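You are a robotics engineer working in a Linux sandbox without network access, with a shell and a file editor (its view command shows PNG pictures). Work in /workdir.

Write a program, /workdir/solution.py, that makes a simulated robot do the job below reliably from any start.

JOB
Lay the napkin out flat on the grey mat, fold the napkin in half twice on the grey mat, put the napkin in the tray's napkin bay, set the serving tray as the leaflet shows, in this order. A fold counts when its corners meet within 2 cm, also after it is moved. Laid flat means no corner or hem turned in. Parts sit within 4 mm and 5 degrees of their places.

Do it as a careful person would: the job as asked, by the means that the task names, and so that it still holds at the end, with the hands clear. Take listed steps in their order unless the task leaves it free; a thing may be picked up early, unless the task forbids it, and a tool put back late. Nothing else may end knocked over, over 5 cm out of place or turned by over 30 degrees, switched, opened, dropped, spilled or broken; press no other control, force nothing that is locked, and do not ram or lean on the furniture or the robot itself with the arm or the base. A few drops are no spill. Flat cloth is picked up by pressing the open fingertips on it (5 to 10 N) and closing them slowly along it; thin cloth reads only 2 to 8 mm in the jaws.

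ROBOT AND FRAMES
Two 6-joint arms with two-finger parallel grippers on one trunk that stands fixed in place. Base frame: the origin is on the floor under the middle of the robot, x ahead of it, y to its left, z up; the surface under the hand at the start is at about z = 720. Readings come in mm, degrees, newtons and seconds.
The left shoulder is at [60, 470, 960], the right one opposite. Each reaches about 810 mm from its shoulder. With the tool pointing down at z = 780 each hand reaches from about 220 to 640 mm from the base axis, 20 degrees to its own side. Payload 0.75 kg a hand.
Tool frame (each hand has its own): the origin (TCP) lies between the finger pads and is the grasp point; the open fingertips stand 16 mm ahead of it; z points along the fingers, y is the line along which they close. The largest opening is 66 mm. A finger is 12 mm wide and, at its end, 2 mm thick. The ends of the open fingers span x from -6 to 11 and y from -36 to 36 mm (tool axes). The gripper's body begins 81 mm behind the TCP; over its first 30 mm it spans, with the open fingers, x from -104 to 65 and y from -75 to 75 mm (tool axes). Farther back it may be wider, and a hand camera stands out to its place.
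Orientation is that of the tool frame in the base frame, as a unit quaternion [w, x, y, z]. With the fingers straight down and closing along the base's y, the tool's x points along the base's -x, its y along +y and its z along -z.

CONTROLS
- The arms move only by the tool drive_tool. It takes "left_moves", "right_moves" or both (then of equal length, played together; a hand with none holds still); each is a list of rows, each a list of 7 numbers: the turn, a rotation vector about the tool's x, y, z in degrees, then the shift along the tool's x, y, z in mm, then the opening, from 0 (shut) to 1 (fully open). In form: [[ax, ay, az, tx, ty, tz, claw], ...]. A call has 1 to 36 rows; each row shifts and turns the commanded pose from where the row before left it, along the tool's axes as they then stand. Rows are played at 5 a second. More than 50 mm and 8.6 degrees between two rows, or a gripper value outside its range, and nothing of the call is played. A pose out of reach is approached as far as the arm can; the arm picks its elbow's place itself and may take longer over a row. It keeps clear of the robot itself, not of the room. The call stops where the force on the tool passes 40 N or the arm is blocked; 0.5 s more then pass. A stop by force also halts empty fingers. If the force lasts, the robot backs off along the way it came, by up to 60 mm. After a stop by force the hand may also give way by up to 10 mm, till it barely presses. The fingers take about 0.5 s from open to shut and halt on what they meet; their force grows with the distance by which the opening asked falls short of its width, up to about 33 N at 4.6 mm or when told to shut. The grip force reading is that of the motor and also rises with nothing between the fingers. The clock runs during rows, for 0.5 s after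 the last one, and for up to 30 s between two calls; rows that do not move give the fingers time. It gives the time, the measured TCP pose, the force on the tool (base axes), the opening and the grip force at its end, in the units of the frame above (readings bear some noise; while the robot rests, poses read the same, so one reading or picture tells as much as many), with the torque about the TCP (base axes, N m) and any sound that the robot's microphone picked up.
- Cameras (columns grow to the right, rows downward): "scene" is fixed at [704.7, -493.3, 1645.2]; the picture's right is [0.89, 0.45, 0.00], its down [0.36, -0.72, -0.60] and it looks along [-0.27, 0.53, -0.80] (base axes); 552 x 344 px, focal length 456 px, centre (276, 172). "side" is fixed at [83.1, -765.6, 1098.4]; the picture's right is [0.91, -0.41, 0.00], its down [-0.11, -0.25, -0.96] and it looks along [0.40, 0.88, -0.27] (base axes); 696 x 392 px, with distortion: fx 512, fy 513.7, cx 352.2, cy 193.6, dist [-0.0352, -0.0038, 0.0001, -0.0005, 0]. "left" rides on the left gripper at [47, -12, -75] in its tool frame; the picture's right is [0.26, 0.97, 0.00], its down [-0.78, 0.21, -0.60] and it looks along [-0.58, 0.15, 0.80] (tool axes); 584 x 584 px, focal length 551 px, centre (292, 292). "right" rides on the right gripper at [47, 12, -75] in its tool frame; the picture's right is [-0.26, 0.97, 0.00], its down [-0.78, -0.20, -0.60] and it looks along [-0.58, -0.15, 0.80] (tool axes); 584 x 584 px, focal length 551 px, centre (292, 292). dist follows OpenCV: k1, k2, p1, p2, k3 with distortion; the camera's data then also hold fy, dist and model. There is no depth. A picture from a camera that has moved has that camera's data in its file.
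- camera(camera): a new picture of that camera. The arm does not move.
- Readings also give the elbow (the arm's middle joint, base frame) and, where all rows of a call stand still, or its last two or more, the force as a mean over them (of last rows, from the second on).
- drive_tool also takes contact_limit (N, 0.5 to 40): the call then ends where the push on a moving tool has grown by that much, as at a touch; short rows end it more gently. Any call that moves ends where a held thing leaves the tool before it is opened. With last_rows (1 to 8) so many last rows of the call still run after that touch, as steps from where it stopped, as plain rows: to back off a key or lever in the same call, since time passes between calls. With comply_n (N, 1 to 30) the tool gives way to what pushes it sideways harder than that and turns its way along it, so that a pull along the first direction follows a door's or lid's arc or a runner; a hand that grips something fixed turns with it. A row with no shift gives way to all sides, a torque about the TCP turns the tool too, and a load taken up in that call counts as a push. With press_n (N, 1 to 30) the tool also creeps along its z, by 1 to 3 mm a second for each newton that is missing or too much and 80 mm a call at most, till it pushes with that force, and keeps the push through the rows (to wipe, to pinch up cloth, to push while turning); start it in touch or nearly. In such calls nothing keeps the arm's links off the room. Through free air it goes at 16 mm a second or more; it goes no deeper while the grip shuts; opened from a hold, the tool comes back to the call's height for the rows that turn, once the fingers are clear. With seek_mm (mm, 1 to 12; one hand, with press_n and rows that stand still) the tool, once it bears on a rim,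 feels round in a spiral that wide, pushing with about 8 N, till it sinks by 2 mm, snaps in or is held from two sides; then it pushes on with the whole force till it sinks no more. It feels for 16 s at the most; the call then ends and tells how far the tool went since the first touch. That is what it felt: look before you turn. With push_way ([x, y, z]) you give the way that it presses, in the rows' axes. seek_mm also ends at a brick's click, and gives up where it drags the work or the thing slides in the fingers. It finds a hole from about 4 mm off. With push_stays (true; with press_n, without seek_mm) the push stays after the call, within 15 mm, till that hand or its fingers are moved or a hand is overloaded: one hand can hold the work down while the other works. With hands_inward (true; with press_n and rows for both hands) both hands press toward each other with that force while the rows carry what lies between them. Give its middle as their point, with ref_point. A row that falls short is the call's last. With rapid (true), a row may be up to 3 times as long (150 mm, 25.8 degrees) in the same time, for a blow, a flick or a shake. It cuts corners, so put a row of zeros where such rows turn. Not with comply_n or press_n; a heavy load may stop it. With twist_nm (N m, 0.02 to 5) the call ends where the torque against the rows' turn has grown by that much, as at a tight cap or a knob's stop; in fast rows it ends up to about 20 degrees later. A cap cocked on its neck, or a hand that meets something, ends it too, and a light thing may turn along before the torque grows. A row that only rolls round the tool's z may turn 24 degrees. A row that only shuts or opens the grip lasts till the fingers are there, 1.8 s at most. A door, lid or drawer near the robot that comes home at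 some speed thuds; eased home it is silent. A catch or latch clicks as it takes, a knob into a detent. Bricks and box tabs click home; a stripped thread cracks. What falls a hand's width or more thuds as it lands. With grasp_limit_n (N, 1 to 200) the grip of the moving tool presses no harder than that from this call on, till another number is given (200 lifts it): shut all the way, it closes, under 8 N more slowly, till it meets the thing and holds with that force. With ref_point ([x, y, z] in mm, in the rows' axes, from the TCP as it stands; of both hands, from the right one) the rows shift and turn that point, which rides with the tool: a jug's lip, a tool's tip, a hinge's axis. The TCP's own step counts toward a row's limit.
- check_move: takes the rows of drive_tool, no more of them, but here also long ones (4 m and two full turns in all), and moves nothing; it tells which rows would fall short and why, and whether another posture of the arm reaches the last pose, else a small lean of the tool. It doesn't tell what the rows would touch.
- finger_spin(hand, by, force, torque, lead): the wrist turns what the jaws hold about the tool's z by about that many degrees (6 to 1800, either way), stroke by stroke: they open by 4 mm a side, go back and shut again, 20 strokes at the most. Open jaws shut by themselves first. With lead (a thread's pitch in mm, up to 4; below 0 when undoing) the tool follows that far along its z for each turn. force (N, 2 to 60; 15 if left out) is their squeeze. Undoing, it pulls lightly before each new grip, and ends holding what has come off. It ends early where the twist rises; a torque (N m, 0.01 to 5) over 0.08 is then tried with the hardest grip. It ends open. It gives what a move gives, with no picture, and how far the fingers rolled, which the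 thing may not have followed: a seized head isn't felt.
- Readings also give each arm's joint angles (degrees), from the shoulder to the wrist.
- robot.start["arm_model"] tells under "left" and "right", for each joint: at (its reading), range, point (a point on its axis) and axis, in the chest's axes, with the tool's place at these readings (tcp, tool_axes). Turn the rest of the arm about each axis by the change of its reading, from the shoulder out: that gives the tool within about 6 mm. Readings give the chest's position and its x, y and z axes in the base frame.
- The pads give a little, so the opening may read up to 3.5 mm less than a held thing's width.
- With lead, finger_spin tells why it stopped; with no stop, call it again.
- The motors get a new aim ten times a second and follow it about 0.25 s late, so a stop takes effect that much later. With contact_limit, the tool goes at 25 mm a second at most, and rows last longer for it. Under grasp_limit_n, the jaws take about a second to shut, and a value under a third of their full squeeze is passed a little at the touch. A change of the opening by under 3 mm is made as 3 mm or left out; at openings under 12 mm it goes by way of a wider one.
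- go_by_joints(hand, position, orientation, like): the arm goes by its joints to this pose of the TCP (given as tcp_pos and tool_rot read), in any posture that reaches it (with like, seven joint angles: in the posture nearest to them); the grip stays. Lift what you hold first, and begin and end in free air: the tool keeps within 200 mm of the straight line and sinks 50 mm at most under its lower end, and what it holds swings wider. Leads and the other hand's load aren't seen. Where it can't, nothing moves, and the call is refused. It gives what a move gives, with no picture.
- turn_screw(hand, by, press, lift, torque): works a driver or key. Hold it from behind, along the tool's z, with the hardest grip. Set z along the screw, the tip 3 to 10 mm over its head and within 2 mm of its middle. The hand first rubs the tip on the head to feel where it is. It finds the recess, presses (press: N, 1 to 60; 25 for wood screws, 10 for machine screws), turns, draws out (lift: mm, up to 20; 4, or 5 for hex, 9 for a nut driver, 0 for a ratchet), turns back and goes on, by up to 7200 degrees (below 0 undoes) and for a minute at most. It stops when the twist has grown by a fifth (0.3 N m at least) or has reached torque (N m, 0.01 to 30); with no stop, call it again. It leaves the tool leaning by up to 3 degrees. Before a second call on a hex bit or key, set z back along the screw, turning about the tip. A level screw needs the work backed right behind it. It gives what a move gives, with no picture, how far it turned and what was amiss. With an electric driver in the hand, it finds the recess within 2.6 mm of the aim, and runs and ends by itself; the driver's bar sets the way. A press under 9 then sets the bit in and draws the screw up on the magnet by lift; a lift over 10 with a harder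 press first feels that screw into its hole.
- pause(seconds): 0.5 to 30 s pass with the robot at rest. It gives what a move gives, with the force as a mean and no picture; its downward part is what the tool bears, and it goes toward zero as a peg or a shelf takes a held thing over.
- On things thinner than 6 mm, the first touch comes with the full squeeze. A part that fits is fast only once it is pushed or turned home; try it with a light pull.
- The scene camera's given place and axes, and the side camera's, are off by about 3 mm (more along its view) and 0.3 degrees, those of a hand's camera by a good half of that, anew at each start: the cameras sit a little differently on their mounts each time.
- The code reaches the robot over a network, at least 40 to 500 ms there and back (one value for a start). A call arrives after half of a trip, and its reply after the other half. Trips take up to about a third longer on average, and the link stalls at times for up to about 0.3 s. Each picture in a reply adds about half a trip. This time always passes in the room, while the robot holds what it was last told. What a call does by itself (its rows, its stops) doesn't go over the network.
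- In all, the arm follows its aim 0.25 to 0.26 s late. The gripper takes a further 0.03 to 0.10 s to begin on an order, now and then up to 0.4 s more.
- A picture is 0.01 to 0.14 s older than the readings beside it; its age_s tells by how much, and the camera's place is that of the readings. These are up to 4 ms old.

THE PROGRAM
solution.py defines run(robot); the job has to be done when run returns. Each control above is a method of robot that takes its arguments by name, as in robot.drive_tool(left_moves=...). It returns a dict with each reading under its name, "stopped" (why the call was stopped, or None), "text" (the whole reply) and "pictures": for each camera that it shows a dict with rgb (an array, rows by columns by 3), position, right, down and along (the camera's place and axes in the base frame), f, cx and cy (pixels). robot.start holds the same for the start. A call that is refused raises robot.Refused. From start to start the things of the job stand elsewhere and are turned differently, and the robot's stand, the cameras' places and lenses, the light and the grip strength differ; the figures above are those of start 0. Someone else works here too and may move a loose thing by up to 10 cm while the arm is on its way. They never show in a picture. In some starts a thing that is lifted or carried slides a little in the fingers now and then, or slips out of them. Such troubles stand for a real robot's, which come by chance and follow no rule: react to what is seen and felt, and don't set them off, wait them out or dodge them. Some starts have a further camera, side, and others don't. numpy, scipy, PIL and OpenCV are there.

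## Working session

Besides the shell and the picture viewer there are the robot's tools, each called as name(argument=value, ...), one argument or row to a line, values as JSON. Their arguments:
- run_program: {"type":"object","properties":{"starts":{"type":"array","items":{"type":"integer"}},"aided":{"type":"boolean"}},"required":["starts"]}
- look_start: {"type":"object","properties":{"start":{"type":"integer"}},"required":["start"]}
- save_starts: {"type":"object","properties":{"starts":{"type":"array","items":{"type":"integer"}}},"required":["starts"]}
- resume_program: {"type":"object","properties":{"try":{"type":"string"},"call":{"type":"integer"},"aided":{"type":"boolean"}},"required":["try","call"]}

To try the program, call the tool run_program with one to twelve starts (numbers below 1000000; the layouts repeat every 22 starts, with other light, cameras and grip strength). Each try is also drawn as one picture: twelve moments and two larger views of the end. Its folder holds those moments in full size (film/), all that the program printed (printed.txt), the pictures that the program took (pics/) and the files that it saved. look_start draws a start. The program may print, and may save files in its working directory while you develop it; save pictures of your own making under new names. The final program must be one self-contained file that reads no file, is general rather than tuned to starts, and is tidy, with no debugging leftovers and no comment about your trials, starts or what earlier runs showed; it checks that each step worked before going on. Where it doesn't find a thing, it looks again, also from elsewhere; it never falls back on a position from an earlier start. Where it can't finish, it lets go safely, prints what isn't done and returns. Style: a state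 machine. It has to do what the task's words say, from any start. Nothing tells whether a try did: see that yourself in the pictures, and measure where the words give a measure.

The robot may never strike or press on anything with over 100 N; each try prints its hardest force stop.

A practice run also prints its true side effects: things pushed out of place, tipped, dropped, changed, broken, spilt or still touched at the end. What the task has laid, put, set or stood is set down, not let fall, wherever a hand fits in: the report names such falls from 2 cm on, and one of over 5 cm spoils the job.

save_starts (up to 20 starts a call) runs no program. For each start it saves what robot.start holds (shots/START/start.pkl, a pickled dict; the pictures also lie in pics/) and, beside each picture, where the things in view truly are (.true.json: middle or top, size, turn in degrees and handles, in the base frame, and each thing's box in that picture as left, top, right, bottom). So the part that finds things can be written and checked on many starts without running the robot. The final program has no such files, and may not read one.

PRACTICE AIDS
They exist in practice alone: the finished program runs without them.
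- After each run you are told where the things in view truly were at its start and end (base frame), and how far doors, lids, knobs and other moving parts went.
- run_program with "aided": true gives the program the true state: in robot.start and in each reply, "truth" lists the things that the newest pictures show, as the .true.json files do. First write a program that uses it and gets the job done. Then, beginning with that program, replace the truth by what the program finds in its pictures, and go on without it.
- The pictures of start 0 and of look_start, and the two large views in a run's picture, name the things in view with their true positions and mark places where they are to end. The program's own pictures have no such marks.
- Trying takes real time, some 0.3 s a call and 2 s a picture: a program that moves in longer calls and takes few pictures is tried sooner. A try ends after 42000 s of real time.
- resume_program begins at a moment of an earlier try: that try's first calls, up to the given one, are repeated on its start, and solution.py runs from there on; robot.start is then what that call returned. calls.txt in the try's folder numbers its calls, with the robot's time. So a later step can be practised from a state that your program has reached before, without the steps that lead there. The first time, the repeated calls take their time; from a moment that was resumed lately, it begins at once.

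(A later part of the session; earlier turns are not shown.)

```bash
cd /workdir && cat src/f_cloth.py
```

```text
# ------------------------------------------------------ handling the napkin

CLOTH = TABLE + 1       # where the fingertips meet flat cloth


class NapkinSteps:
    """The states that take the napkin from a heap to the tray's bay. Each returns the next one."""

    def look_down(self, spot, height=500.0, level=CLOTH, beyond=None, arm=None):
        """See the lying napkin from above, all of it or what lies to the left of beyond."""
        arm, spot, views = arm or self.left, at(spot, TABLE), []
        for _ in range(4):
            self.body.go(arm, arm.overlooking(spot, height), speed=230)
            _D.tag = 'down'  #D
            views.append(self.body.view(arm))
            napkin = Lying(views, level)
            hidden = napkin.hidden[napkin.hidden[:, 1] > (-np.inf if beyond is None else beyond)]
            if len(hidden) < 6:
                break
            spot = at(hidden[np.argmin(norm(hidden - np.median(hidden, 0)))], TABLE)
        self.napkin_place = napkin.frame.middle
        nap('   seen', False); log('   views', len(views), 'share', round(napkin.share, 2), 'size', napkin.frame.size, 'yaw', round(napkin.frame.yaw, 1), 'at', napkin.frame.middle[:2])  #D
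        return napkin

    def look_round(self, arm, grip, level, distance):
        """See the lower end of the hanging napkin from three sides."""
        target = at(grip, level)
        stops = {angle: arm.sighting(target - heading(arm.azimuth(target) + angle) * distance, target)
                 for angle in range(-80, 81, 5)}
        stops = {angle: stop for angle, stop in stops.items() if stop and (90 if level > 1000 else 240) < stop[0][0] < 560}
        if not stops:
            raise Trouble("the hanging napkin cannot be looked at")
        least, most = min(stops) + 40, max(stops) - 40
        middle = np.clip(0, least, most) if least < most else (least + most) / 2
        views = []
        for angle in (middle - 40, middle, middle + 40):
            self.body.go(arm, stops[min(stops, key=lambda other: abs(other - angle))], speed=240)
            _D.tag = 'round!'  #D
            views.append(self.body.view(arm))
        hanging = Hanging(views, grip)
        nap('   hang', False); log('   grip', grip, 'tip', hanging.tip, hanging.sure)  #D
        return hanging

    def rest(self, arm):
        return arm.aim((260, 300 * arm.side, 1050), 30, opening=JAW)

    def lift_napkin(self):
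        """Take hold of the napkin anywhere, however it lies."""
        body, left = self.body, self.left
        body.go(self.right, self.rest(self.right), speed=230)
        napkin = self.look_down(self.napkin_place, 420, TABLE + 25)
        in_bay = self.bay.margin(napkin.points) > 45
        spots = napkin.points[in_bay | (self.tray.margin(napkin.points) < -45)]
        if not len(spots):
            spots = napkin.points
        spot = spots[np.argmax(napkin.depth(spots) - 0.3 * norm(spots - napkin.points.mean(0)))]
        floor = BAY_FLOOR if self.bay.margin(spot) > 0 else TRAY_TOP if self.tray.margin(spot) > 0 else TABLE
        R = left.standing(at(spot, floor), left.azimuth(spot))
        if napkin.share < 0.4:
            grip = at(spot, floor + 46)
            body.go(left, (grip - R[:, 2] * 90, R, JAW), speed=230)
            body.go(left, (grip, R, JAW), speed=120)
            body.grip(left, 0, 2)
        if not left.holds:
            body.grip(left, JAW)
            body.pinch(left, at(spot, floor + 1), R, 56, within=8)
        body.go(left, left.aim(at(spot, TABLE + 270), 40))
        return "pass_tip"

    def pass_tip(self):
        """Let the napkin hang from one hand, and take its lowest tip, a corner, with the other."""
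        body = self.body
        holder = self.left if self.left.holds else self.right
        taker, side = body.other(holder), holder.side
        high = np.array([320.0, 130.0 * side, 1400.0])
        body.move({holder: [holder.aim(high, 80)], taker: [self.rest(taker)]})
        hanging = self.look_round(taker, holder.place, 1100, 340)
        if hanging.tip[2] < 1070:
            body.go(holder, holder.aim(high + UP * min(170, 1090 - hanging.tip[2]), 90))
            hanging = self.look_round(taker, holder.place, 1110, 340)
        spot = hanging.tip + np.clip(hanging.section(15)[0] - hanging.tip, -8, 15) * [0.7, 0.7, 1]
        R = taker.aim(spot - 25 * UP, 155)[1]
        self.close_on(taker, spot - R[:, 2] * 6, R, R[:, 2] * 60 + 10 * UP)
        length, low, high = holder.place[2] - taker.place[2], taker.place, np.array([340.0, 40.0 * side, 1410.0])
        body.move({holder: [holder.aim(low + length * np.array([0, 0.65 * side, 0.4]), 60),
                            holder.aim(high + length * np.array([0, 0.6 * side, -0.55]), 50)],
                   taker: [taker.aim(low + [0, -20 * side, 40], 110), taker.aim(high, 90)]})
        body.grip(holder, JAW)
        body.go(holder, holder.aim(holder.place + [-30, 100 * side, -60], 50))
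        return "take_hem" if taker is self.right else "pass_tip"

    def close_on(self, arm, grip, R, way):
        """Come along a way to hanging cloth and close on it."""
        lean, roll, side = arm.stance(grip, R)
        before = (grip - way, R if arm.reaches(grip - way, R) else arm.nearest_attitude(grip - way, lean, roll, side), JAW)
        self.body.go(arm, before)
        _D.tag = 'near!'; self.body.view(arm)  #D
        self.body.go(arm, (grip - unit(way) * 6, R, JAW), speed=120)
        self.body.settle(arm, grip, within=3)
        _D.tag = 'at!'; self.body.view(arm)  #D
        self.body.grip(arm, 0, 2)
        show(arm, '   closed')  #D
        if not arm.holds:
            self.body.go(arm, before)
            raise Trouble("the fingers missed the hanging napkin")

    def take_hem(self):
        """With one corner in the right hand, take a hem a little above the opposite corner."""
        left, right = self.left, self.right
        self.body.go(right, right.aim((340, 40, 1410), 90))
        hanging = self.look_round(left, right.place, right.place[2] - 490, 290)
        if right.place[2] - hanging.tip[2] < 1.25 * NAPKIN:
            return "pass_tip"
        middle, half = hanging.section(60)
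        options = []
        for hem in (middle + half, middle - half):
            for off in range(-40, 41, 10):
                for lean in (80, 70, 60):
                    yaw = bearing(middle - hem) + off
                    grip, R = hem + heading(yaw) * 5, facing(yaw, lean)
                    if left.reaches(grip, R) and left.reaches(grip - R[:, 2] * 80, R):
                        awkward = max(0, abs(wrap(yaw - left.azimuth(grip))) - 30)
                        options.append((abs(off) + 0.5 * (80 - lean) + 0.6 * awkward, grip, R))
        if not options:
            raise Trouble("no hem of the hanging napkin is within reach")
        _, grip, R = min(options, key=lambda option: option[0])
        log('   section', middle, half, 'grip', grip, 'yaw', round(bearing(R[:, 2])))  #D
        self.close_on(left, grip, R, R[:, 2] * 80)
        return "lay_double"

    def lay_double(self):
        """Lay the napkin down doubled on a slant, which leaves a neighbour of the held corner bare."""
        body, left, right = self.body, self.left, self.right
        chord = min(norm(left.place - right.place), 456)
        radius = 765 + np.clip(0.75 * (self.mat.middle[1] - 520), -120, 0)
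        lefts, rights = [left.aim((400, 420, 1020), 40, -90)], [right.aim((360, 80, 1250), 70)]
        for azimuth, height, slack in ((72, 315, 0), (68.5, 265, 0), (61, 140, 0), (57, 45, 36)):
            way = heading(azimuth)
            lefts.append(left.aim(at(right.shoulder + way * (radius + chord - slack), TABLE + height), 0, azimuth - 180))
            rights.append(right.aim(at(right.shoulder + way * radius, TABLE + max(height, 180)), 70))
        body.go_both(lefts[:2], rights[:2], speed=170)
        body.wait(0.5)
        nap('hung')  #D
        body.go_both(lefts[2:], rights[2:], speed=130)
        if not left.holds or not right.holds:
            raise Trouble("the napkin slipped from a hand")
        self.bare_side = bearing(left.tips - right.tips) + 95
        body.grip(left, JAW, 2)
        body.go(left, left.aim(left.place + [0, 30, 120]))
        return "take_neighbour"

    def take_neighbour(self):
        body, left, right = self.body, self.left, self.right
        napkin = self.look_down(right.tips + heading(self.bare_side - 50) * 290, 400, beyond=np.inf)
        corner, hems, cut = napkin.corner(self.bare_side)
        held, free = sorted(hems, key=lambda hem: -hem @ unit(right.tips - corner))
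        log('   corner', corner, 'cut', round(cut), 'apart', round(norm(corner - right.tips)), 'held', round(bearing(held)), round(bearing(right.tips - corner)))  #D
        if cut > 16 or not 0.7 < norm(corner - right.tips) / NAPKIN < 1.1 or held @ unit(at(right.tips - corner, 0)) < 0.9:
            raise Trouble("no neighbouring corner lies bare")
        spot = corner + free * 32 + held * 12
        body.pinch(left, spot, left.standing(spot, bearing(held)), 40, within=4)
        body.go(left, left.aim(left.place + 80 * UP + 20 * held, 0, bearing(held)), speed=120)
        return "lay_flat"

    def lay_flat(self):
        """Hold the napkin up by two neighbouring corners and draw it down toward the robot."""
        body, left, right = self.body, self.left, self.right
        far, near = np.array([620.0, 55.0, 1120.0]), np.array([285.0, 162.0, 800.0])
        back = unit(at(far - near, 0))
        across = np.cross(UP, back)

        def pair(p, lean, roll, drop=0.0):
            return (left.aim(p + across * 340 - drop * UP, 0, bearing(-across)), right.aim(p, lean, right.azimuth(p) + roll))

        high = pair(far + 10 * UP, 70, 0)
        body.go_both([left.aim((520, 450, 1080), 0, -100), high[0]], [right.aim((500, 120, 1100), 70), high[1]], speed=170)
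        body.wait(1.5)
        nap('curtain')  #D
        body.go_both(*zip(pair(far - back * 30 - 8 * UP, 70, 0), pair(far - back * 200 - 170 * UP, 55, 25),
                          pair(near, 35, 45, 40)), speed=150)
        nap('laid')  #D
        body.drive({arm: [(*arm.command, opening) for opening in (33, JAW)] for arm in body.arms})
        body.go_both([left.aim(left.place + 130 * UP)], [right.aim(right.place + [0, -30, 130], 45)])
        body.go(right, self.rest(right), speed=230)
        self.napkin_place = near + (back + across) * NAPKIN / 2
        return "spread"

    def clear_edge(self):
        """From this y on, the mat is clear of the tray."""
        return max(self.mat.corners[:, 1].min(), self.tray.corners[:, 1].max() + 10)

    def slide_to(self, napkin, middle, yaw, grasp):
        """Slide the lying napkin by its point grasp, given in its own frame."""
        frame = napkin.frame
        goal = Frame(middle, yaw, frame.size)
        self.body.slide(self.left, frame.place(*grasp, CLOTH), goal.place(*grasp, CLOTH), frame.yaw + 90, yaw - frame.yaw)
        self.napkin_place = goal.middle

    def spread(self):
        """Slide the napkin onto the mat and draw it smooth."""
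        middle = np.array([self.mat.middle[0] / 2 + 240, self.clear_edge() + NAPKIN / 2 + 25])
        for _ in range(5):
            napkin = self.look_down(self.napkin_place)
            frame = napkin.frame
            if napkin.share < 0.8:
                raise Trouble("the napkin does not lie open")
            clear = min(self.mat.margin(napkin.outline).min(), -self.tray.margin(napkin.outline).max())
            if clear < 8 or abs(frame.yaw) > 12:
                self.slide_to(napkin, middle, 0.0, (0, frame.size[1] / 2 - 35))
                continue
            corners = napkin.corners()
            sides = norm(corners - np.roll(corners, 1, 0))
            cuts = [napkin.corner(frame.yaw + angle)[2] for angle in (-135, -45, 45, 135)]
            log('   sides', sides, 'cuts', np.round(cuts))  #D
            if napkin.share > 0.93 and max(cuts) < 16 and sides.min() > NAPKIN - 18:
                self.flat = napkin
                return "hand_over_hem"
            if max(cuts) >= 16:
                break
            axis = int(np.argmin(frame.size))
            grasp = np.eye(2)[axis] * (frame.size[axis] / 2 - 35)
            self.slide_to(napkin, frame.place(*np.eye(2)[axis] * 25), frame.yaw, grasp)
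        raise Trouble("the napkin does not lie flat")

    def hand_over_hem(self):
        """Pinch the middle of the right hem and give it, doubled, to the right hand."""
        body, left, right = self.body, self.left, self.right
        corners = self.flat.corners()
        middles = corners[:2].mean(0), corners[2:].mean(0)
        crease = unit(middles[1] - middles[0])
        yaw = bearing(crease)
        self.stripe = self.flat.stripes(middles[1] - crease * 40, [yaw - 90])[0]
        spot = middles[0] + crease * 14 + heading(yaw - 90) * O('bias_r', 0)
        body.pinch(left, spot, left.standing(spot, yaw - 180, 15), 36)
        nap('pinched')  #D
        meeting = next(p for p in middles[0] - np.outer(range(0, 500, 2), crease) if norm((p - right.shoulder)[:2]) < 750)
        raised, R = at(meeting, TABLE + 126), left.pose[1]
        grip, level, _ = right.pointing(raised - 22 * UP, yaw, 72)
        body.go_both([left.poised(at(middles[0], TABLE + 40), R), left.poised(at(meeting, TABLE + 42), R),
                      left.poised(raised, facing(yaw - 180, 35))],
                     [(grip - level[:, 2] * gap, level, JAW) for gap in (150, 120, 90)], speed=110)
        body.settle(left, raised - left.pose[1][:, 2] * TIP, tries=1)
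        self.close_on(right, left.tips - 20 * UP - level[:, 2] * 3, level, level[:, 2] * 85)
        body.grip(left, 40, 2)
        body.go(left, (left.place + crease * 40 + 60 * UP, None, JAW))
        self.crease = crease
        return "take_other_hem"

    def take_other_hem(self):
        """Pinch the middle of the left hem, which the stripes mark exactly."""
        left, right = self.left, self.right
        napkin = self.look_down(right.tips + self.crease * 290, beyond=right.tips[1] + 260)
        yaw = bearing(self.crease)
        far, near = (napkin.corner(yaw + angle)[0] for angle in (-40, 40))
        along, spot = unit(far - near), (far + near) / 2
        crease = np.cross(UP, along)
        log('   corners', far, near, round(norm(far - near)))  #D
        if abs(norm(far - near) - NAPKIN) > 40:
            raise Trouble("the left hem does not lie open")
        hem = napkin.outline[np.abs((napkin.outline - spot) @ along) < 18]
        spot = spot + crease * np.percentile((hem - spot) @ crease, 85)
        stripe = napkin.stripes(spot - crease * 30, [bearing(along)])[0]
        log('   stripe', round(np.angle(self.stripe / stripe) / (2 * np.pi) * CHECK, 1), round(abs(stripe), 3), round(abs(self.stripe), 3))  #D
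        spot = spot - crease * 16 + along * O('bias_l', 0)
        self.body.pinch(left, spot, left.standing(spot, bearing(crease)), 36)
        nap('pinched')  #D
        return "fold_first"

    def fold_first(self):
        """Lift the napkin by its middle line and draw it down taut, so that the halves lie on each other."""
        body, left, right = self.body, self.left, self.right
        far, near = right.within_reach(575, 762), right.within_reach(338, 712)
        way = unit(near - far)
        crease, span = np.cross(way, UP), NAPKIN - 36

        def pair(share, height):
            grip = at(far + (near - far) * share, TABLE + max(height + 12, 78))
            spot = at(grip + crease * np.sqrt(span ** 2 - (grip[2] + 10 - TABLE - height) ** 2), TABLE + height)
            return left.poised(spot, facing(bearing(crease), 0, -O('pitch1', 0))), right.pointing(grip, bearing(crease), 72)

        body.go_both(*zip(pair(0.25, 130), pair(0.0, 205)), speed=130)
        body.wait(1.0)
        nap('hang1')  #D
        body.go_both(*zip(*[pair(*key) for key in O('lay1', ((0.05, 172), (0.25, 148), (0.55, 118), (0.8, 70), (1.0, 14)))]), speed=O('speed1', 100))
        nap('laid1')  #D
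        if not left.holds or not right.holds:
            raise Trouble("the napkin slipped from a hand")
        body.grip(right, 30, 2)
        body.go(right, (right.place - right.pose[1][:, 2] * 70 + 30 * UP, right.pose[1], None), speed=150)
        body.go(right, self.rest(right), speed=230)
        body.let_go(left, way * 15)
        self.napkin_place = near + crease * NAPKIN / 2 - way * NAPKIN / 4
        return "settle_strip"

    def settle_strip(self):
        """Slide the folded strip wholly onto the mat and check its shape."""
        middle = np.array([self.mat.middle[0] / 2 + 200, self.clear_edge() + NAPKIN / 2 + 25])
        for _ in range(3):
            napkin = self.look_down(self.napkin_place, 480)
            frame = napkin.frame
            if abs(frame.size[0] - NAPKIN / 2) > 40 or abs(frame.size[1] - NAPKIN) > 40:
                break
            if min(self.mat.margin(napkin.outline).min(), -self.tray.margin(napkin.outline).max()) > 8:
                self.strip = napkin
                return "fold_second"
            self.slide_to(napkin, middle, 0.0, (20, frame.size[1] / 2 - 45))
        raise Trouble("the first fold is not straight")

    def fold_second(self):
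        """Pinch the strip's middle, lift it and draw it down taut toward the tray."""
        body, left = self.body, self.left
        corners = self.strip.corners()
        along = unit(corners[2] - corners[1])
        across = np.cross(along, UP)
        spot = corners[1:3].mean(0) - across * NAPKIN / 4
        drift = -along * O('drift', 0)
        body.pinch(left, spot + along * O('bias2', 0) - drift / 2, left.standing(spot, bearing(across)), JAW, drift=drift)
        nap('pinched')  #D
        end = np.array([np.clip(self.bay.middle[0], self.mat.corners[:, 0].min() + 125, 520), self.clear_edge() + 35, TABLE])
        back = heading(90)

        def stop(run, height, pitch):
            return left.poised(end + back * run + UP * height, facing(0, 0, pitch))

        body.go(left, left.poised(at(spot, TABLE + 100), left.pose[1]), left.poised(at(spot, TABLE + 215), left.pose[1]),
                stop(370, 215, 0), speed=110)
        body.wait(0.5)
        nap('hang2')  #D
        body.go(left, *[stop(*key) for key in O('lay2', ((340, 170, 10), (250, 145, 20), (140, 120, 25), (60, 70, 25), (0, 14, 10)))], speed=90)
        if not left.holds:
            raise Trouble("the napkin slipped from the hand")
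        body.let_go(left, -back * 15)
        self.napkin_place = end + back * NAPKIN / 4
        return "check_square"

    def check_square(self):
        napkin = self.look_down(self.napkin_place, 400)
        return None
```

```bash
cd /workdir && cat src/b_calib.py src/c_plan.py src/d_cloth_sight.py
```

```text
# ------------------------------------------------------------- calibration

def features(view):
    sift = cv2.SIFT_create(nfeatures=1200, contrastThreshold=0.012, enable_precise_upscale=True)
    points, words = sift.detectAndCompute(cv2.cvtColor(view.rgb, cv2.COLOR_RGB2GRAY), view.free())
    if len(points) < 12:
        return np.zeros((0, 3)), np.zeros((0, 128))
    return view.own_rays([p.pt for p in points]), np.sqrt(words / words.sum(1, keepdims=True))


def common_rays(a, b, seen_a, seen_b):
    """Rays of two views to the same spots, in each camera's own axes; None if there are few."""
    if min(len(seen_a[0]), len(seen_b[0])) < 12:
        return None
    likeness = seen_a[1] @ seen_b[1].T
    best = np.argsort(-likeness, 1)[:, :2]
    index = np.arange(len(likeness))
    gaps = np.sqrt(np.maximum(2 - 2 * likeness[index[:, None], best], 0))
    rays_a, rays_b = seen_a[0], seen_b[0][best[:, 0]]
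    across = unit(np.cross(rays_a @ a.axes.T, rays_b @ b.axes.T))
    good = ((gaps[:, 0] < 0.78 * gaps[:, 1]) & (likeness.argmax(0)[best[:, 0]] == index)
            & (np.abs(across @ (a.eye - b.eye)) < 60))
    rays_a, rays_b = rays_a[good], rays_b[good]
    if len(rays_a) < 12:
        return None
    _, kept = cv2.findEssentialMat(rays_a[:, :2] / rays_a[:, 2:], rays_b[:, :2] / rays_b[:, 2:], np.eye(3),
                                   cv2.RANSAC, 0.999, 1.2 / a.focal[0])
    if kept is None or kept.sum() < 12:
        return None
    kept = np.flatnonzero(kept)
    kept = kept[np.linspace(0, len(kept) - 1, min(len(kept), 60)).astype(int)]
    return rays_a[kept], rays_b[kept]


def calibrate(arms, views):
    """Fit the joint offsets and camera mounts so that rays to the same spots meet.

    Returns the median miss in pixels and, for each arm, the number of rays it was fitted to.
    """
    seen = [features(view) for view in views]
    pairs = [(i, j, common_rays(views[i], views[j], seen[i], seen[j])) for i in range(len(views)) for j in range(i)]
    pairs = [(i, j, *rays) for i, j, rays in pairs if rays]
    if not pairs:
        return np.inf, [0, 0]
    first, second = (np.concatenate([[pair[k]] * len(pair[2]) for pair in pairs]) for k in (0, 1))
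    rays_a, rays_b = (np.concatenate([pair[k] for pair in pairs]) for k in (2, 3))
    spread = np.tile([0.4, 0.4, 0.4, 3, 3, 3, 0.2, 0.2, 0.2, 1.5, 1.5, 2.5], len(arms))

    def misses(x):
        x = dict(zip(arms, x.reshape(-1, 2, 6)))
        eyes, axes = map(np.array, zip(*[view.located(*x[view.arm]) for view in views]))
        a, b = np.einsum("nij,nj->ni", axes[first], rays_a), np.einsum("nij,nj->ni", axes[second], rays_b)
        base = unit(eyes[first] - eyes[second])
        across = np.cross(base, a)
        return views[0].focal[0] * (across * b).sum(1) / np.hypot(norm(across), norm(np.cross(base, b)))

    x = np.zeros(len(spread))
    for scale in (8.0, 2.0, 0.6, 0.6):
        weights = 1 / np.sqrt(1 + (misses(x) / scale) ** 2) if x.any() else 1.0
        x = least_squares(lambda v: np.concatenate([misses(v) * weights / scale, 2 * v / spread]), x,
                          loss="soft_l1", max_nfev=12).x
    for arm, (offsets, mount) in zip(arms, x.reshape(-1, 2, 6)):
        arm.offsets, arm.mount = offsets, mount
    for view in views:
        view.locate()
    good = np.abs(misses(x)) < 1
    owner = np.array([arms.index(view.arm) for view in views])
    return np.median(np.abs(misses(x))), [int((good & ((owner[first] == k) | (owner[second] == k))).sum())
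                                          for k in range(len(arms))]


# ------------------------------------------------------ the table from above

CELL = 2.0
PLAN_CORNER, PLAN_CELLS = np.array([130.0, -560.0]), (390, 740)
MAT_SIZE, TRAY_SIZE = np.array([540.0, 560.0]), np.array([330.0, 270.0])
TRAY_TOP, BAY_FLOOR = TABLE + 20, TABLE + 6


def plan(level):
    """A grid of points over the table: rows run along x, columns along y."""
    cells = np.moveaxis(np.indices(PLAN_CELLS), 0, -1)
    return np.dstack([PLAN_CORNER + cells * CELL, np.full(PLAN_CELLS, level)])


def mosaic(views, images, points):
    """What most of the views show at the points."""
    with warnings.catch_warnings(action="ignore"):
        return np.nanmedian([view.shows(image, points) for view, image in zip(views, images)], 0)


def disc(size):
    size = max(int(size), 1) | 1
    return cv2.getStructuringElement(cv2.MORPH_ELLIPSE, (size, size))


def balanced(view):
    """The picture, smoothed a little and rid of its colour cast."""
    rgb = cv2.GaussianBlur(view.rgb.astype(np.float32), (0, 0), 0.9)
    pixels = rgb[view.free() > 0][::7]
    pixels = pixels[(pixels.max(1) < 245) & (pixels.min(1) > 45) & (pixels.min(1) > 0.72 * pixels.max(1))]
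    cast = np.median(pixels / pixels.mean(1, keepdims=True), 0) if len(pixels) > 500 else 1.0
    return rgb / np.float32(cast)


class Frame:
    """A rectangle on the table."""

    def __init__(self, middle, yaw, size):
        self.middle, self.yaw, self.size = at(middle, TABLE), yaw, np.asarray(size)

    def place(self, x, y, z=TABLE):
        return at(self.middle + turn(0, 0, self.yaw) @ [x, y, 0], z)

    def own(self, points):
        return ((np.asarray(points) - self.middle) @ turn(0, 0, self.yaw))[..., :2]

    def margin(self, points):
        """How far the points lie inside the rectangle."""
        return (self.size / 2 - np.abs(self.own(points))).min(-1)

    @property
    def corners(self):
        return np.array([self.place(*(self.size / 2 * signs)) for signs in ([-1, -1], [1, -1], [1, 1], [-1, 1])])

    @classmethod
    def found(cls, evidence, size, yaws):
        """The rectangle of that size whose border has the most evidence inside and the least outside."""
        known = np.isfinite(evidence)
        evidence = np.where(known, evidence, np.mean(evidence[known])).astype(np.float32)
        reach = int(norm(size) / 2 / CELL) + 8
        offsets = np.dstack([*np.indices((2 * reach + 1,) * 2) - reach, np.zeros((2 * reach + 1,) * 2)]) * CELL
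        fits = []
        for yaw in yaws:
            margin = cls(np.zeros(2), yaw, size).margin(offsets)
            ring = np.clip(margin / CELL, -1, 1) * (np.abs(margin) < 10)
            scores = cv2.filter2D(evidence, -1, (2 * ring / np.abs(ring).sum()).astype(np.float32))
            scores[:int(size.min() / 2 / CELL)] = 0
            cell = np.unravel_index(scores.argmax(), scores.shape)
            fits.append((scores[cell], cls(PLAN_CORNER + CELL * np.array(cell), yaw, size)))
        return max(fits, key=lambda fit: fit[0])


def brownness(rgb):
    r, g, b = np.moveaxis(rgb, -1, 0)
    return np.clip((r - b - 2 * np.maximum(np.abs(g - (0.35 * r + 0.65 * b)) - 0.15 * (r - b), 0)) / (r + g + b + 20) / 0.13, 0, 1)


def find_tray(views):
    evidence = mosaic(views, [brownness(balanced(view)) for view in views], plan(TRAY_TOP - 4))
    _, tray = Frame.found(evidence, TRAY_SIZE, np.arange(-42, 43, 3))
    score, tray = Frame.found(evidence, TRAY_SIZE, tray.yaw + np.arange(-2, 2.1, 0.5))
    if score < 0.3:
        raise Trouble("the tray is not seen")
    return tray


def find_mat(views):
    evidence = mosaic(views, [-np.log(balanced(view).mean(2) + 30) for view in views], plan(TABLE))
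    score, mat = Frame.found(evidence, MAT_SIZE, np.arange(-6, 7, 2))
    if score < 0.1:
        raise Trouble("the mat is not seen")
    return mat


# ------------------------------------------------------- seeing the napkin

NAPKIN = 372.0      # length of a hem
CHECK = NAPKIN / 12.5   # period of its pattern


def redness(rgb):
    r, g, b = np.moveaxis(rgb / (rgb.sum(-1, keepdims=True) + 40), -1, 0)
    return r - g - 1.6 * np.abs(g - b - 0.004) - np.maximum(g - b - 0.025, 0)


def checks(red):
    """The red checks of the napkin and the pink ones that adjoin them."""
    pink = cv2.morphologyEx((red > 0.028).astype(np.uint8), cv2.MORPH_OPEN, disc(3))
    strong = cv2.morphologyEx((red > 0.085).astype(np.uint8), cv2.MORPH_OPEN, disc(3))
    _, labels = cv2.connectedComponents(pink)
    return np.isin(labels, np.unique(labels[(strong > 0) & (pink > 0)])).astype(np.uint8)


def outline_in(view, distance):
    """Where a picture shows the napkin (1), something else (0) or nothing that can be told (-1)."""
    per_mm = view.focal[0] / distance
    mask = cv2.morphologyEx(checks(redness(balanced(view))), cv2.MORPH_CLOSE, disc(24 * per_mm))
    mask = cv2.dilate(mask, disc(6 * per_mm)).astype(np.int8)
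    mask[view.free() == 0] = -1
    return mask


def sample(image, pixels, outside):
    u = np.round(pixels).astype(int)
    inside = (u >= 0).all(-1) & (u < image.shape[1::-1]).all(-1)
    return np.where(inside, image[np.where(inside, u[..., 1], 0), np.where(inside, u[..., 0], 0)], outside)


class Hanging:
    """The lower end of the hanging napkin, carved out by its outlines in several views."""

    def __init__(self, views, grip):
        self.views = views
        self.masks = [outline_in(view, norm(view.eye[:2] - grip[:2])) for view in views]
        span = np.arange(-170, 171, 4.0)
        grid = np.stack(np.meshgrid(grip[0] + span, grip[1] + span, np.arange(max(grip[2] - 600, TABLE + 40), grip[2] - 80, 4.0),
                                    indexing="ij"), -1)
        votes = np.array([sample(mask, view.project(grid), -1) for view, mask in zip(views, self.masks)])
        labels, count = ndimage.label((votes != 0).all(0) & ((votes > 0).sum(0) >= 2), np.ones((3, 3, 3)))
        if not count:
            raise Trouble("the napkin is not seen hanging from the hand")
        sizes = np.bincount(labels.ravel())[1:]
        self.tip = self.lowest(grid[np.isin(labels, 1 + np.flatnonzero(sizes > 0.05 * sizes.max()))])
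        # Seen edge-on, the very tip is too thin to show, so one view may miss it.
        self.tip = self.lowest(grid[(norm(grid - self.tip) < 38) & ((votes > 0).sum(0) >= 2)])
        self.sure = all(sample(mask, view.project(self.tip - 12 * UP), -1) >= 0 for view, mask in zip(views, self.masks))

    @staticmethod
    def lowest(points):
        points = points[points[:, 2] < points[:, 2].min() + 3]
        return points[np.argmin(norm(points - np.median(points, 0)))] + UP

    def section(self, height):
        """The middle of the napkin that far above its tip, and the way from there to one of its hems."""
        middle = self.tip
        for level in np.linspace(0, height, int(height / 6) + 1)[1:]:
            middle = at(middle, self.tip[2] + level)
            acrosses, middles, halves = [], [], []
            steps = np.arange(-level * 1.5 - 15, level * 1.5 + 15)
            for view, mask in zip(self.views, self.masks):
                across = unit(np.cross(UP, middle - view.eye))
                runs, count = ndimage.label(sample(mask, view.project(middle + steps[:, None] * across), -1) > 0)
                if count:
                    run = steps[runs == runs[runs > 0][np.argmin(np.abs(steps[runs > 0]))]]
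                    acrosses.append(across[:2])
                    middles.append(run.mean())
                    halves.append(max(np.ptp(run) / 2 - 3, 0))
            if len(acrosses) < 2:
                raise Trouble("the napkin's tip is not seen clearly")
            middle = middle + at(np.linalg.lstsq(acrosses, middles, rcond=None)[0], 0)
        ways = np.array([heading(a) for a in range(0, 180, 3)])
        shares = np.abs(ways[:, :2] @ np.transpose(acrosses))
        lengths = np.minimum(shares @ halves / (shares ** 2).sum(1), 1.1 * height)
        best = np.argmin(norm(shares * lengths[:, None] - halves))
        return middle, ways[best] * lengths[best]


class Lying:
    """The outline and pattern of the napkin where it lies, from views above it."""

    def __init__(self, views, level=TABLE + 1):
        self.level, points = level, plan(level)
        self.red = mosaic(views, [redness(balanced(view)) for view in views], points)
        pink, strong = (cv2.morphologyEx((self.red > least).astype(np.uint8), cv2.MORPH_OPEN, disc(3))
                        for least in (0.026, 0.085))
        pink &= cv2.dilate(strong, disc(44 / CELL))
        labels, _ = ndimage.label(cv2.morphologyEx(pink, cv2.MORPH_CLOSE, disc(34 / CELL)))
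        sizes = np.bincount(labels.ravel(), minlength=2)[1:] * CELL ** 2
        if sizes.max() < 0.04 * NAPKIN ** 2:
            raise Trouble("the napkin is not seen")
        self.mask = ndimage.binary_fill_holes(labels == 1 + sizes.argmax())
        self.share = self.mask.sum() * CELL ** 2 / NAPKIN ** 2
        self.points = points[self.mask]
        self.outline = points[self.mask & ~ndimage.binary_erosion(self.mask)]
        self.hidden = points[self.mask & ndimage.binary_dilation(np.isnan(self.red), iterations=3)]
        middle, size, yaw = cv2.minAreaRect(self.outline[:, :2].astype(np.float32))
        self.frame = Frame(middle, wrap(yaw, 90), np.array(size if abs(wrap(yaw, 180)) < 45 else size[::-1]) + CELL)

    def depth(self, spots):
        """How far inside the outline the spots lie."""
        cells = np.moveaxis(np.asarray(spots)[..., :2] - PLAN_CORNER, -1, 0) / CELL
        return ndimage.map_coordinates(ndimage.distance_transform_edt(self.mask) * CELL, cells.reshape(2, -1), order=1)

    def stripes(self, spot, yaws, reach=36.0):
        """Strength and phase, as complex numbers, of the stripes that cross each yaw round a spot."""
        offsets, red = self.points - at(spot, self.level), np.nan_to_num(np.clip(self.red[self.mask], 0, 0.25))
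        near = norm(offsets) < reach
        weights = np.cos(norm(offsets[near]) / reach * np.pi / 2)
        red = (red[near] - np.average(red[near], weights=weights)) * weights / weights.sum()
        return np.exp(-2j * np.pi / CHECK * np.array([heading(yaw) for yaw in yaws]) @ offsets[near].T) @ red

    def corner(self, outward):
        """The corner that points about that way: its place, the ways of its hems and how much is cut off it."""
        point = self.outline[np.argmax(self.outline @ heading(outward))]
        near = self.points[norm(self.points - point) < 50]
        inward = bearing(near.mean(0) - point)
        yaws = inward - 45 + np.arange(-30.0, 31.0)
        strength = np.abs(self.stripes(near.mean(0), yaws)) + np.abs(self.stripes(near.mean(0), yaws + 90))
        hems = np.array([heading(yaws[strength.argmax()] + angle) for angle in (0, 90)])
        place = at((np.min(near @ hems.T, 0) - CELL / 2) @ hems, self.level)
        return place, hems, norm(self.outline - place).min()

    def corners(self):
        return np.array([self.corner(self.frame.yaw + angle)[0] for angle in (-135, -45, 45, 135)])
```

```bash
cd /workdir && cat src/h_job.py src/z_dev.py dev/main.py dev/x1.py mk.sh plan.json; cat tools/dry.py tools/q.py tools/lg.sh tools/st.py tools/sc.py tools/tag.py
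```

```text
# ------------------------------------------------------------------ the job

# For each pair of survey pictures and each hand: place, lean and yaw.
SURVEY = [(((300, 330, 1080), -10, -30), ((230, -280, 1050), -5, 10)),
          (((250, 170, 1060), 0, 10), ((330, -330, 1020), -15, 60)),
          (((430, 330, 980), -15, -95), ((260, -170, 940), 5, -20)),
          (((330, 110, 940), 15, -40), ((470, -330, 960), 0, 110)),
          (((300, 420, 1150), -15, -5), ((300, -40, 1030), 5, 20)),
          (((480, 380, 1200), -25, 100), ((380, -60, 930), 25, 70)),
          (((400, 30, 960), 20, 0), ((300, -400, 1000), 0, 30)),
          (((480, 120, 1000), 10, -130), ((380, -330, 900), 15, 40))]


class Job(NapkinSteps):
    """The state machine."""

    def __init__(self, body):
        self.body, self.left, self.right = body, body.left, body.right
        self.tray = self.mat = self.napkin_place = None
        self.troubles = 0

    @property
    def bay(self):
        return Frame(self.tray.place(-40, 0), self.tray.yaw, (232, 250))

    def survey(self):
        """Look at the table from many sides, calibrate the arms by it and find the tray and the mat."""
        body, views = self.body, []
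        for left, right in SURVEY:
            body.go_both([self.left.aim(*left, JAW)], [self.right.aim(*right, JAW)], speed=240)
            views += [body.view(arm) for arm in body.arms]
        miss, rays = calibrate(body.arms, views)
        if miss > 0.6 or min(rays) < 100:
            raise Trouble("the hands' pictures do not fit together")
        self.tray, self.mat = find_tray(views), find_mat(views)
        self.napkin_place = Lying(views, TABLE + 25).frame.middle
        return "lift_napkin"

    def recover(self):
        """After a trouble with the napkin, go on from whichever hand still holds it."""
        body, left, right = self.body, self.left, self.right
        holder = right if right.holds else left if left.holds else None
        for arm in body.arms:
            if arm is not holder:
                body.grip(arm, JAW, 2)
                body.go(arm, arm.aim(at(arm.place + [0, 60 * arm.side, 0], max(arm.place[2], TABLE + 200)), 40))
        if holder is None:
            return "lift_napkin"
        body.go(holder, holder.aim(at(holder.place, max(holder.place[2], TABLE + 300)), 70))
        return "take_hem" if holder is right else "pass_tip"

    def run(self, state="survey"):
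        while state and self.troubles <= O('troubles', 2):
            _D.state = state; _D.tag = ''; save_state(self, state); log(f'== {state} t={_D.now} real={time.time() - _D.t0:.0f}')  #D
            if state == O('until', None) and _D.calls > _D.begun: return  #D
            try:
                state = getattr(self, state)()
            except Trouble as trouble:
                print(f"{state}: {trouble}")
                log('!!', state, trouble)  #D
                self.troubles += 1
                state = "recover" if self.tray else "survey"


# ==== development only ====
import pickle, time, os, io, json, traceback
np.set_printoptions(suppress=True, precision=1, linewidth=220)
class _D: n = 0; truth = {}; t0 = time.time(); now = 0; last = None; tag = ''; calls = 0; variant = 0; opt = {}; state = ''
class _Spy:
    def __init__(s, robot):
        s._r = robot; s.start = robot.start; s.Refused = robot.Refused; _D.last = robot.start; _D.t0 = time.time()
        for t in robot.start.get('truth') or []: _D.truth[t['name']] = t
    def __getattr__(s, name):
        f = getattr(s._r, name)
        def call(**kw):
            if time.time() - _D.t0 > O('real', 2400): raise SystemError('out of real time')
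            _D.calls += 1; r = f(**kw)
            for t in r.get('truth') or []: _D.truth[t['name']] = t
            if 'time' in r: _D.now = r['time']; _D.last = r
            open('text.txt','a').write(f'--- {_D.calls} {name} {[(k,len(v) if isinstance(v,list) else v) for k,v in kw.items()]}\n'+r.get('text','')+'\n')
            for k in r:
                if 'out of reach' in k: log('   SHORT', k[:10], r[k])
            if r.get('stopped'): log('   STOP', name, r['stopped'][:110])
            if name == 'camera':
                p = dict(r['pictures'][kw['camera']])
                p.update(cam=kw['camera'], tag=_D.tag, state=_D.state, truth=r.get('truth'), calls=_D.calls, cal={a.name: (a.offsets, a.mount) for a in _D.body.arms},
                         read={k: v for k, v in _D.last.items() if k not in ('pictures', 'text', 'truth', 'arm_model')})
                pickle.dump(p, open(f'p{_D.n:03d}.pkl', 'wb')); _D.n += 1
            return r
        return call
def log(*a):
    with open('log.txt', 'a') as f: print(f'[{_D.calls}]', *a, file=f)
def dev_body(robot):
    if 'arm_model' not in robot.start: robot.start['arm_model'] = pickle.load(open('/workdir/shots/0/start.pkl', 'rb'))['arm_model']
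    _D.body = Body(_Spy(robot)); return _D.body
def show(arm, tag=''):
    p = arm.place; lean, yaw, side = arm.stance(*arm.pose); yaw += arm.azimuth(p)
    log(tag, arm.name, p, f'lean {lean:.1f} side {side:.1f} yaw {yaw:.1f} w {arm.width}', 'F', arm.force)
def pic(b, cam, tag=''):
    _D.tag = tag; v = b.view(cam); _D.tag = ''; return v
def corners(): return np.array(_D.truth['napkin']['own_corners'], float)
def nap(tag='', look=True):
    if not _D.truth: return
    if look: pic(_D.body, 'scene', tag)
    t = _D.truth.get('napkin')
    if t: log(tag, 'NAP', corners().astype(int).tolist(), 'open', t['lies_open'], 'top', t['top_z'])
def start_no(): return int(os.getcwd().split('start')[-1].split('_')[0])
class _P(pickle.Pickler):
    def persistent_id(s, o):
        if isinstance(o, Arm): return ('arm', o.name)
        if isinstance(o, Body): return ('body',)
        if globals().get(type(o).__name__) is type(o) and type(o).__module__ == Arm.__module__: return ('obj', type(o).__name__, o.__dict__)
class _U(pickle.Unpickler):
    def persistent_load(s, k):
        if k[0] == 'arm': return getattr(_D.body, k[1])
        if k[0] == 'body': return _D.body
        o = object.__new__(globals()[k[1]]); o.__dict__.update(k[2]); return o
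def save_state(job, name):
    arms = [(a.offsets, a.mount, a.command, a.opening, a.lag) for a in _D.body.arms]
    _P(open(f's{_D.calls:04d}_{name}.pkl', 'wb')).dump((name, _D.calls, arms, {k: v for k, v in job.__dict__.items()}, _D.truth))
def load_state(job, path):
    name, _D.calls, arms, d, truth = _U(open(path, 'rb')).load(); job.__dict__.update(d); _D.truth = {**truth, **_D.truth}
    for a, v in zip(_D.body.arms, arms): a.offsets, a.mount, a.command, a.opening, a.lag = v
    return name
def order():
    """options of this run; resumed runs take theirs in turn from the queue"""
    plan = json.load(open('/workdir/plan.json')); opt = dict(plan.get('all', {}))
    if _D.first['time'] > 1:
        for n, o in enumerate(plan['queue']):
            if o['start'] != start_no(): continue
            try: os.mkdir(f'/workdir/var/{n}'); opt.update(o); break
            except FileExistsError: pass
        else: raise SystemError('no order')
    return opt
def O(key, default): return _D.opt.get(key, default)
def run(robot):
    _D.first = dict(robot.start); _D.opt = order(); job = Job(dev_body(robot)); state = 'survey'
    if 'state' in _D.opt: state = load_state(job, _D.opt['state']); state = O('begin', state); job.troubles = 0
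    _D.begun = _D.calls; log('options', _D.opt)
    try: job.run(state)
    except Exception: log(traceback.format_exc()); print(traceback.format_exc()[-600:])
    log(f'== end t={_D.now} real={time.time() - _D.t0:.0f}')
def cur(job, tag):
    pic(job.body, 'scene', tag); c = corners(); r, l = job.right.tips, job.left.tips
    u = unit(at(l - r, 0)); M = np.array([u, np.cross(u, UP), UP]); low = c[np.argsort(c[:, 2])[:2]]
    kr = np.argmin(norm(c - r)); kl = np.argmin(norm(c - l)); a = (2 * kr - kl) % 4; b = (2 * kl - kr) % 4
    log(tag, 'Rc', (M @ (c[kr] - r)).round(), 'Lc', (M @ (c[kl] - r)).round(), 'A', (M @ (c[a] - r)).round(), 'B', (M @ (c[b] - r)).round(), job.right.width, job.left.width)
def x1(self):
    body, left, right = self.body, self.left, self.right
    far = np.array([480.0, 60.0, 1170.0]); across = heading(80)
    def pair(p, lean, roll): return (left.aim(p + across * 340, 0, bearing(-across)), right.aim(p, lean, right.azimuth(p) + roll))
    high = pair(far, 70, 0)
    body.go_both([left.aim((520, 450, 1080), 0, -100), high[0]], [right.aim((480, 120, 1100), 70), high[1]], speed=170)
    body.wait(1.0); cur(self, 'r0')
    for roll in O('rolls', (80, 160, 80, 0, -80, -160)):
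        body.go(right, pair(far, 70, roll)[1]); body.wait(1.0); cur(self, f'r{roll}')
Job.x1 = x1
cd /workdir; F=""; for n in "$@"; do F="$F dev/$n.py"; done; cat src/[a-y]_*.py src/z_dev.py $F > solution.py; python3 -m py_compile solution.py
{"all": {"troubles": 0, "real": 600}, "queue": [{"start": 0, "state": "/workdir/runs/103_start0/s0101_lay_flat.pkl", "begin": "x1"}, {"start": 17, "state": "/workdir/runs/103_start17/s0077_lay_flat.pkl", "begin": "x1"}, {"start": 3, "state": "/workdir/runs/103_start3/s0079_lay_flat.pkl", "begin": "x1"}, {"start": 10, "state": "/workdir/runs/103_start10/s0079_lay_flat.pkl", "begin": "x1"}]}"""dry.py [starts] : run the states on a kinematic dummy with ideal sight; prints troubles and rows out of reach"""
import sys,os,tempfile,runpy,json;sys.path.insert(0,'/workdir/tools')
from geo import *
d=tempfile.mkdtemp(suffix='_start0'); os.chdir(d)
G={'__name__':'sol'}; exec(compile(open('/workdir/solution.py').read(),'solution.py','exec'),G); S=types.SimpleNamespace(**G)
UP=S.UP
class Fake:
    class Refused(Exception): pass
    def __init__(s,no):
        s.start=dict(load(no)); s.st={k:v for k,v in s.start.items() if k not in('pictures','text','arm_model')}
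        s.arms={n:S.Arm(n,s.start) for n in('left','right')}; s.pose={n:a.read_pose for n,a in s.arms.items()}; s.said=set(); s.near=1e9; s.track=[]
    def say(s,*a):
        if (S._D.state,a[0],a[1]) not in s.said: s.said.add((S._D.state,a[0],a[1])); print('   ',S._D.state,*a)
    def rep(s): return dict(s.st,stopped=None,text='')
    def drive_tool(s,**kw):
        n_=len(kw.get('left_moves',kw.get('right_moves')))
        for k in range(n_):
          for n,a in s.arms.items():
            if n+'_moves' not in kw: continue
            r=kw[n+'_moves'][k]; P,R=s.pose[n]; q=np.array(s.st[n+'_joint angles'])[a.MOVING]
            if np.linalg.norm(r[:3])>8.6 or np.linalg.norm(r[3:6])>50: s.say('long row',n,r)
            P=P+R@r[3:6]; R=R@S.turn(r[:3]); s.st[n+'_grip_width']=max(r[6]*66,1.2)
            if not a.reaches(P,R,0): s.say('unreachable',n,P,a.solve(P,R))
            q2=a.solve(P,R,q)
            if q2 is not None:
                if abs(q2-q).max()>30: s.say('jump',n,q,q2)
                q=q2
            s.pose[n]=(P,R); x,y,z,w=Rot.from_matrix(R).as_quat()
            s.st.update({n+'_tcp_pos':P,n+'_tool_rot':[w,x,y,z],n+'_joint angles':np.insert(q,2,0)})
          B={n:s.balls(n) for n in s.arms}; g=(np.linalg.norm(B['left'][:,None,:3]-B['right'][None,:,:3],axis=-1)-B['left'][:,None,3]-B['right'][None,:,3]).min()
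          if g<10: s.say('arms near','',round(g),s.pose['left'][0],s.pose['right'][0])
          for n in B:
              low=(B[n][2:,2]-B[n][2:,3]).min()
              if low<742: s.say('body low',n,round(low),s.pose[n][0])
          s.track.append((S._D.state,B))
        s.st['time']+=0.5+0.2*n_
        return s.rep()
    def balls(s,n):
        a=s.arms[n]; P,R=s.pose[n]; q=np.array(s.st[n+'_joint angles'])[a.MOVING]; pl=a.chain(q)[3]
        H=np.array([[0,0,8,8],[0,0,-40,26],[-30,0,-96,44],[0,0,-96,38],[0,0,-150,35],[0,0,-200,35],[0,60,-96,20],[0,-60,-96,20],[55,-12*a.side,-85,28]],float)
        return np.array([[*(P+R@h[:3]),h[3]] for h in H]+[[*(pl[2]+(pl[3]-pl[2])*t),35] for t in np.linspace(0,1,7)])
    def pause(s,seconds): s.st['time']+=seconds; return s.rep()
    def camera(s,camera): return dict(pictures={camera:s.start['pictures']['left']},text='')
rng=np.random.default_rng(int(os.environ.get('SEED',0)))
def lying(frame):
    def mosaic(views,images,points):
        u=frame.own(points); m=frame.margin(points)>0
        return np.where(m,0.03+0.1*((np.sin(u[...,0]/S.CHECK*2*np.pi)>0)*1.0+(np.sin(u[...,1]/S.CHECK*2*np.pi)>0)),0).astype(np.float32)
    G['mosaic']=mosaic
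class Hang:
    def __init__(s,views,grip):
        s.tip=grip+[*rng.uniform(-55,55,2),-(500 if S._D.state=='take_hem' else rng.uniform(220,400))]; s.sure=True; s.h=S.heading(rng.uniform(0,180))
    def section(s,h): return s.tip+UP*h,s.h*h
G['Hanging']=Hang; G['save_state']=lambda *a:None; G['pickle']=types.SimpleNamespace(dump=lambda *a:None,load=pickle.load)
J=S.Job; look=J.look_down
def look_down(self,spot,*a,**k):
    st=S._D.state; N=S.NAPKIN; F=S.Frame; j=rng.uniform(-10,10,3)*[1,1,0]; y=rng.uniform(-4,4)
    if st=='lift_napkin': f=F(self.napkin_place,0,(160,160))
    elif st=='take_neighbour':
        c=S.at(self.right.tips,720)+S.heading(rng.uniform(95,120))*rng.uniform(250,310); w=S.bearing(self.right.tips-c); f=F(c+S.heading(w+45)*140,w,(198,198))
    elif st=='spread':
        self.n=getattr(self,'n',0)+1; f=F(self.napkin_place+j,-17+y if self.n==1 else y,(N,N))
    elif st=='take_other_hem': f=F(S.at(self.right.tips,720)+self.crease*(N/2-20),S.bearing(self.crease)-90,(N,N))
    elif st=='settle_strip':
        self.m=getattr(self,'m',0)+1; w=S.bearing(self.right.within_reach(575,762)-self.right.within_reach(338,712)); f=F(self.napkin_place+j,w if self.m==1 else y,(N/2,N))
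    else: f=F(self.napkin_place+j,y,(N/2,N/2))
    lying(f); return look(self,spot,*a,**k)
J.look_down=look_down
if __name__=='__main__':
  for no in eval(sys.argv[1]):
    T=truth(no); r=Fake(no); S._D.opt={'troubles':0,**(json.loads(sys.argv[2]) if len(sys.argv)>2 else {})}; job=J(S.dev_body(r)); S._D.begun=0; print('start',no)
    t=T['serving tray']; job.tray=S.Frame(t['centre'],t['yaw']+90,S.TRAY_SIZE); job.mat=S.Frame(T['grey mat'].get('top') or T['grey mat']['centre'],0,S.MAT_SIZE); job.napkin_place=job.tray.place(-30,0)
    job.run(S._D.opt.get('begin','lift_napkin')); print('    time',round(r.st['time']))
"""q.py BEGIN "[(run,start,state,k,{opts}),...]" {all} : write plan.json and list the resume calls"""
import sys,glob,json,os,shutil
Q=[]
for r,s,st,k,*o in eval(sys.argv[2]):
    f=sorted(glob.glob(f'/workdir/runs/{r:03d}_start{s}/s[0-9]*_{st}.pkl'))[k]; Q.append(dict(start=s,state=f,**({'begin':sys.argv[1]} if sys.argv[1]!='-' else {}),**(o[0] if o else {})))
    print(f'{r:03d}_start{s}',int(os.path.basename(f)[1:5]))
json.dump(dict(all=eval(sys.argv[3]) if len(sys.argv)>3 else {'troubles':0},queue=Q),open('/workdir/plan.json','w')); shutil.rmtree('/workdir/var'); os.mkdir('/workdir/var')
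# lg.sh RUN START [grep -v pattern]
sed -e 's/ real=[0-9]*//; s/  */ /g; s/\[ /[/g; s/, /,/g; s/ (row.*short by/ short/; s/ F \[.*//' /workdir/runs/$1_start$2/log.txt | grep -v -e options -e '== survey' -e '== lift' -e '== recover' -e "${3:-zzzz}" | cut -c1-190
"""st.py RUN:start "[(state,k),...]" N box cols : top mosaics of the k-th look of a state"""
import sys;sys.path.insert(0,'/workdir/tools')
from geo import *
import warnings;warnings.simplefilter('ignore')
S=lib();N=int(sys.argv[2]);box=eval(sys.argv[3]);ims=[]
for r,st,k in eval(sys.argv[1]):
    P=pics(r);G=[]
    for i,p in enumerate(P):
        if p['tag']=='down' and p['state']==st:
            if i and P[i-1]['tag']=='down' and P[i-1]['state']==st and G and p['calls']-P[i-1]['calls']<4: G[-1].append(p)
            else: G.append([p])
    if k>=len(G): ims.append(np.zeros((N,N,3),np.uint8));continue
    res=(box[1]-box[0])/N; xs=np.arange(box[1],box[0],-res)[:N];ys=np.arange(box[3],box[2],-res)[:N]
    X=np.stack([*np.meshgrid(xs,ys,indexing='ij'),np.full((len(xs),len(ys)),721.)],-1)
    im=np.full((len(xs),len(ys),3),np.nan,np.float32)
    for p in G[k]:
        v=mkview(S,p);a=v.shows(v.rgb,X);im=np.where(np.isnan(im),a,im)
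    im=grid(np.nan_to_num(im).astype(np.uint8),box[1],box[3],res,100);n=tr(G[k][-1],'napkin')
    for j,c in enumerate(n['own_corners'] if n else []):
        u=(int((box[3]-c[1])/res),int((box[1]-c[0])/res));cv2.circle(im,u,4,(0,255,255),1);cv2.putText(im,str(j),(u[0]+5,u[1]),0,0.5,(0,255,255),1)
    cv2.putText(im,f"{r} {st} {k}",(3,N-6),0,0.5,(255,255,0),1);ims.append(im)
mont(ims,int(sys.argv[4]),'/workdir/view/m.png')
"""sc.py "[(run,tag,k),...]" N "(centre)" width cols : fixed camera crops round a 3D point"""
import sys;sys.path.insert(0,'/workdir/tools')
from geo import *
S=lib();N=int(sys.argv[2]);C=np.array(eval(sys.argv[3]),float);W=float(sys.argv[4]);ims=[]
for r,tag,k in eval(sys.argv[1]):
    Q=[p for p in pics(r) if p['tag']==tag]
    if k>=len(Q): ims.append(np.zeros((N,N,3),np.uint8));continue
    p=Q[k];v=mkview(S,p);c=v.project(C);w=W*v.focal[0]/np.linalg.norm(C-v.eye);s=N/w
    im=cv2.warpAffine(p['rgb'],np.array([[s,0,N/2-s*c[0]],[0,s,N/2-s*c[1]]]),(N,N),flags=cv2.INTER_CUBIC);n=tr(p,'napkin')
    for j,q in enumerate(v.project(np.array(n['own_corners'])) if n else []):
        q=((q-c)*s+N/2).astype(int);cv2.circle(im,tuple(map(int,q)),3,(0,255,255),1);cv2.putText(im,str(j),(int(q[0])+4,int(q[1])),0,0.45,(0,255,255),1)
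    cv2.putText(im,f"{r} {tag} {k}",(3,N-6),0,0.5,(255,255,0),1);ims.append(im)
mont(ims,int(sys.argv[5]),'/workdir/view/m.png')
"""tag.py "[runs]" "[tags]" N box cols : pictures by tag; scene crops, hand pictures as top views"""
import sys;sys.path.insert(0,'/workdir/tools')
from geo import *
S=lib();ims=[];tags=eval(sys.argv[2]);N=int(sys.argv[3]);box=eval(sys.argv[4])
for r in eval(sys.argv[1]):
    P=pics(str(r))
    for tag in tags:
        tag,k=tag if isinstance(tag,tuple) else (tag,-1)
        Q=[p for p in P if p['tag']==tag]
        if not Q or k>=len(Q): ims.append(np.zeros((N,N,3),np.uint8)); continue
        p=Q[k]
        if p['cam'] in('scene','side'):
            v=mkview(S,p);u=v.project(np.array([[x,y,z] for x in box[:2] for y in box[2:] for z in (720,800)]));c=(u.min(0)+u.max(0))/2;w=np.ptp(u,axis=0).max()*0.85
            k=N/w; im=cv2.warpAffine(p['rgb'],np.array([[k,0,N/2-k*c[0]],[0,k,N/2-k*c[1]]]),(N,N),flags=cv2.INTER_CUBIC)
            n=tr(p,'napkin')
            for j,q in enumerate(v.project(np.array(n['own_corners'])) if n else []):
                q=((q-c)*k+N/2).astype(int);cv2.circle(im,tuple(map(int,q)),3,(0,255,255),1)
        elif tag.endswith('!'): im=cv2.resize(marked(S,p),(N,N),interpolation=cv2.INTER_AREA)
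        else: im=cv2.resize(topview(S,p,box,(box[1]-box[0])/N),(N,N))
        im=im.copy();cv2.putText(im,f"{r} {p['tag']}",(3,N-6),0,0.5,(255,255,0),1);ims.append(im)
mont(ims,int(sys.argv[5]) if len(sys.argv)>5 else len(tags),'/workdir/view/m.png')
```

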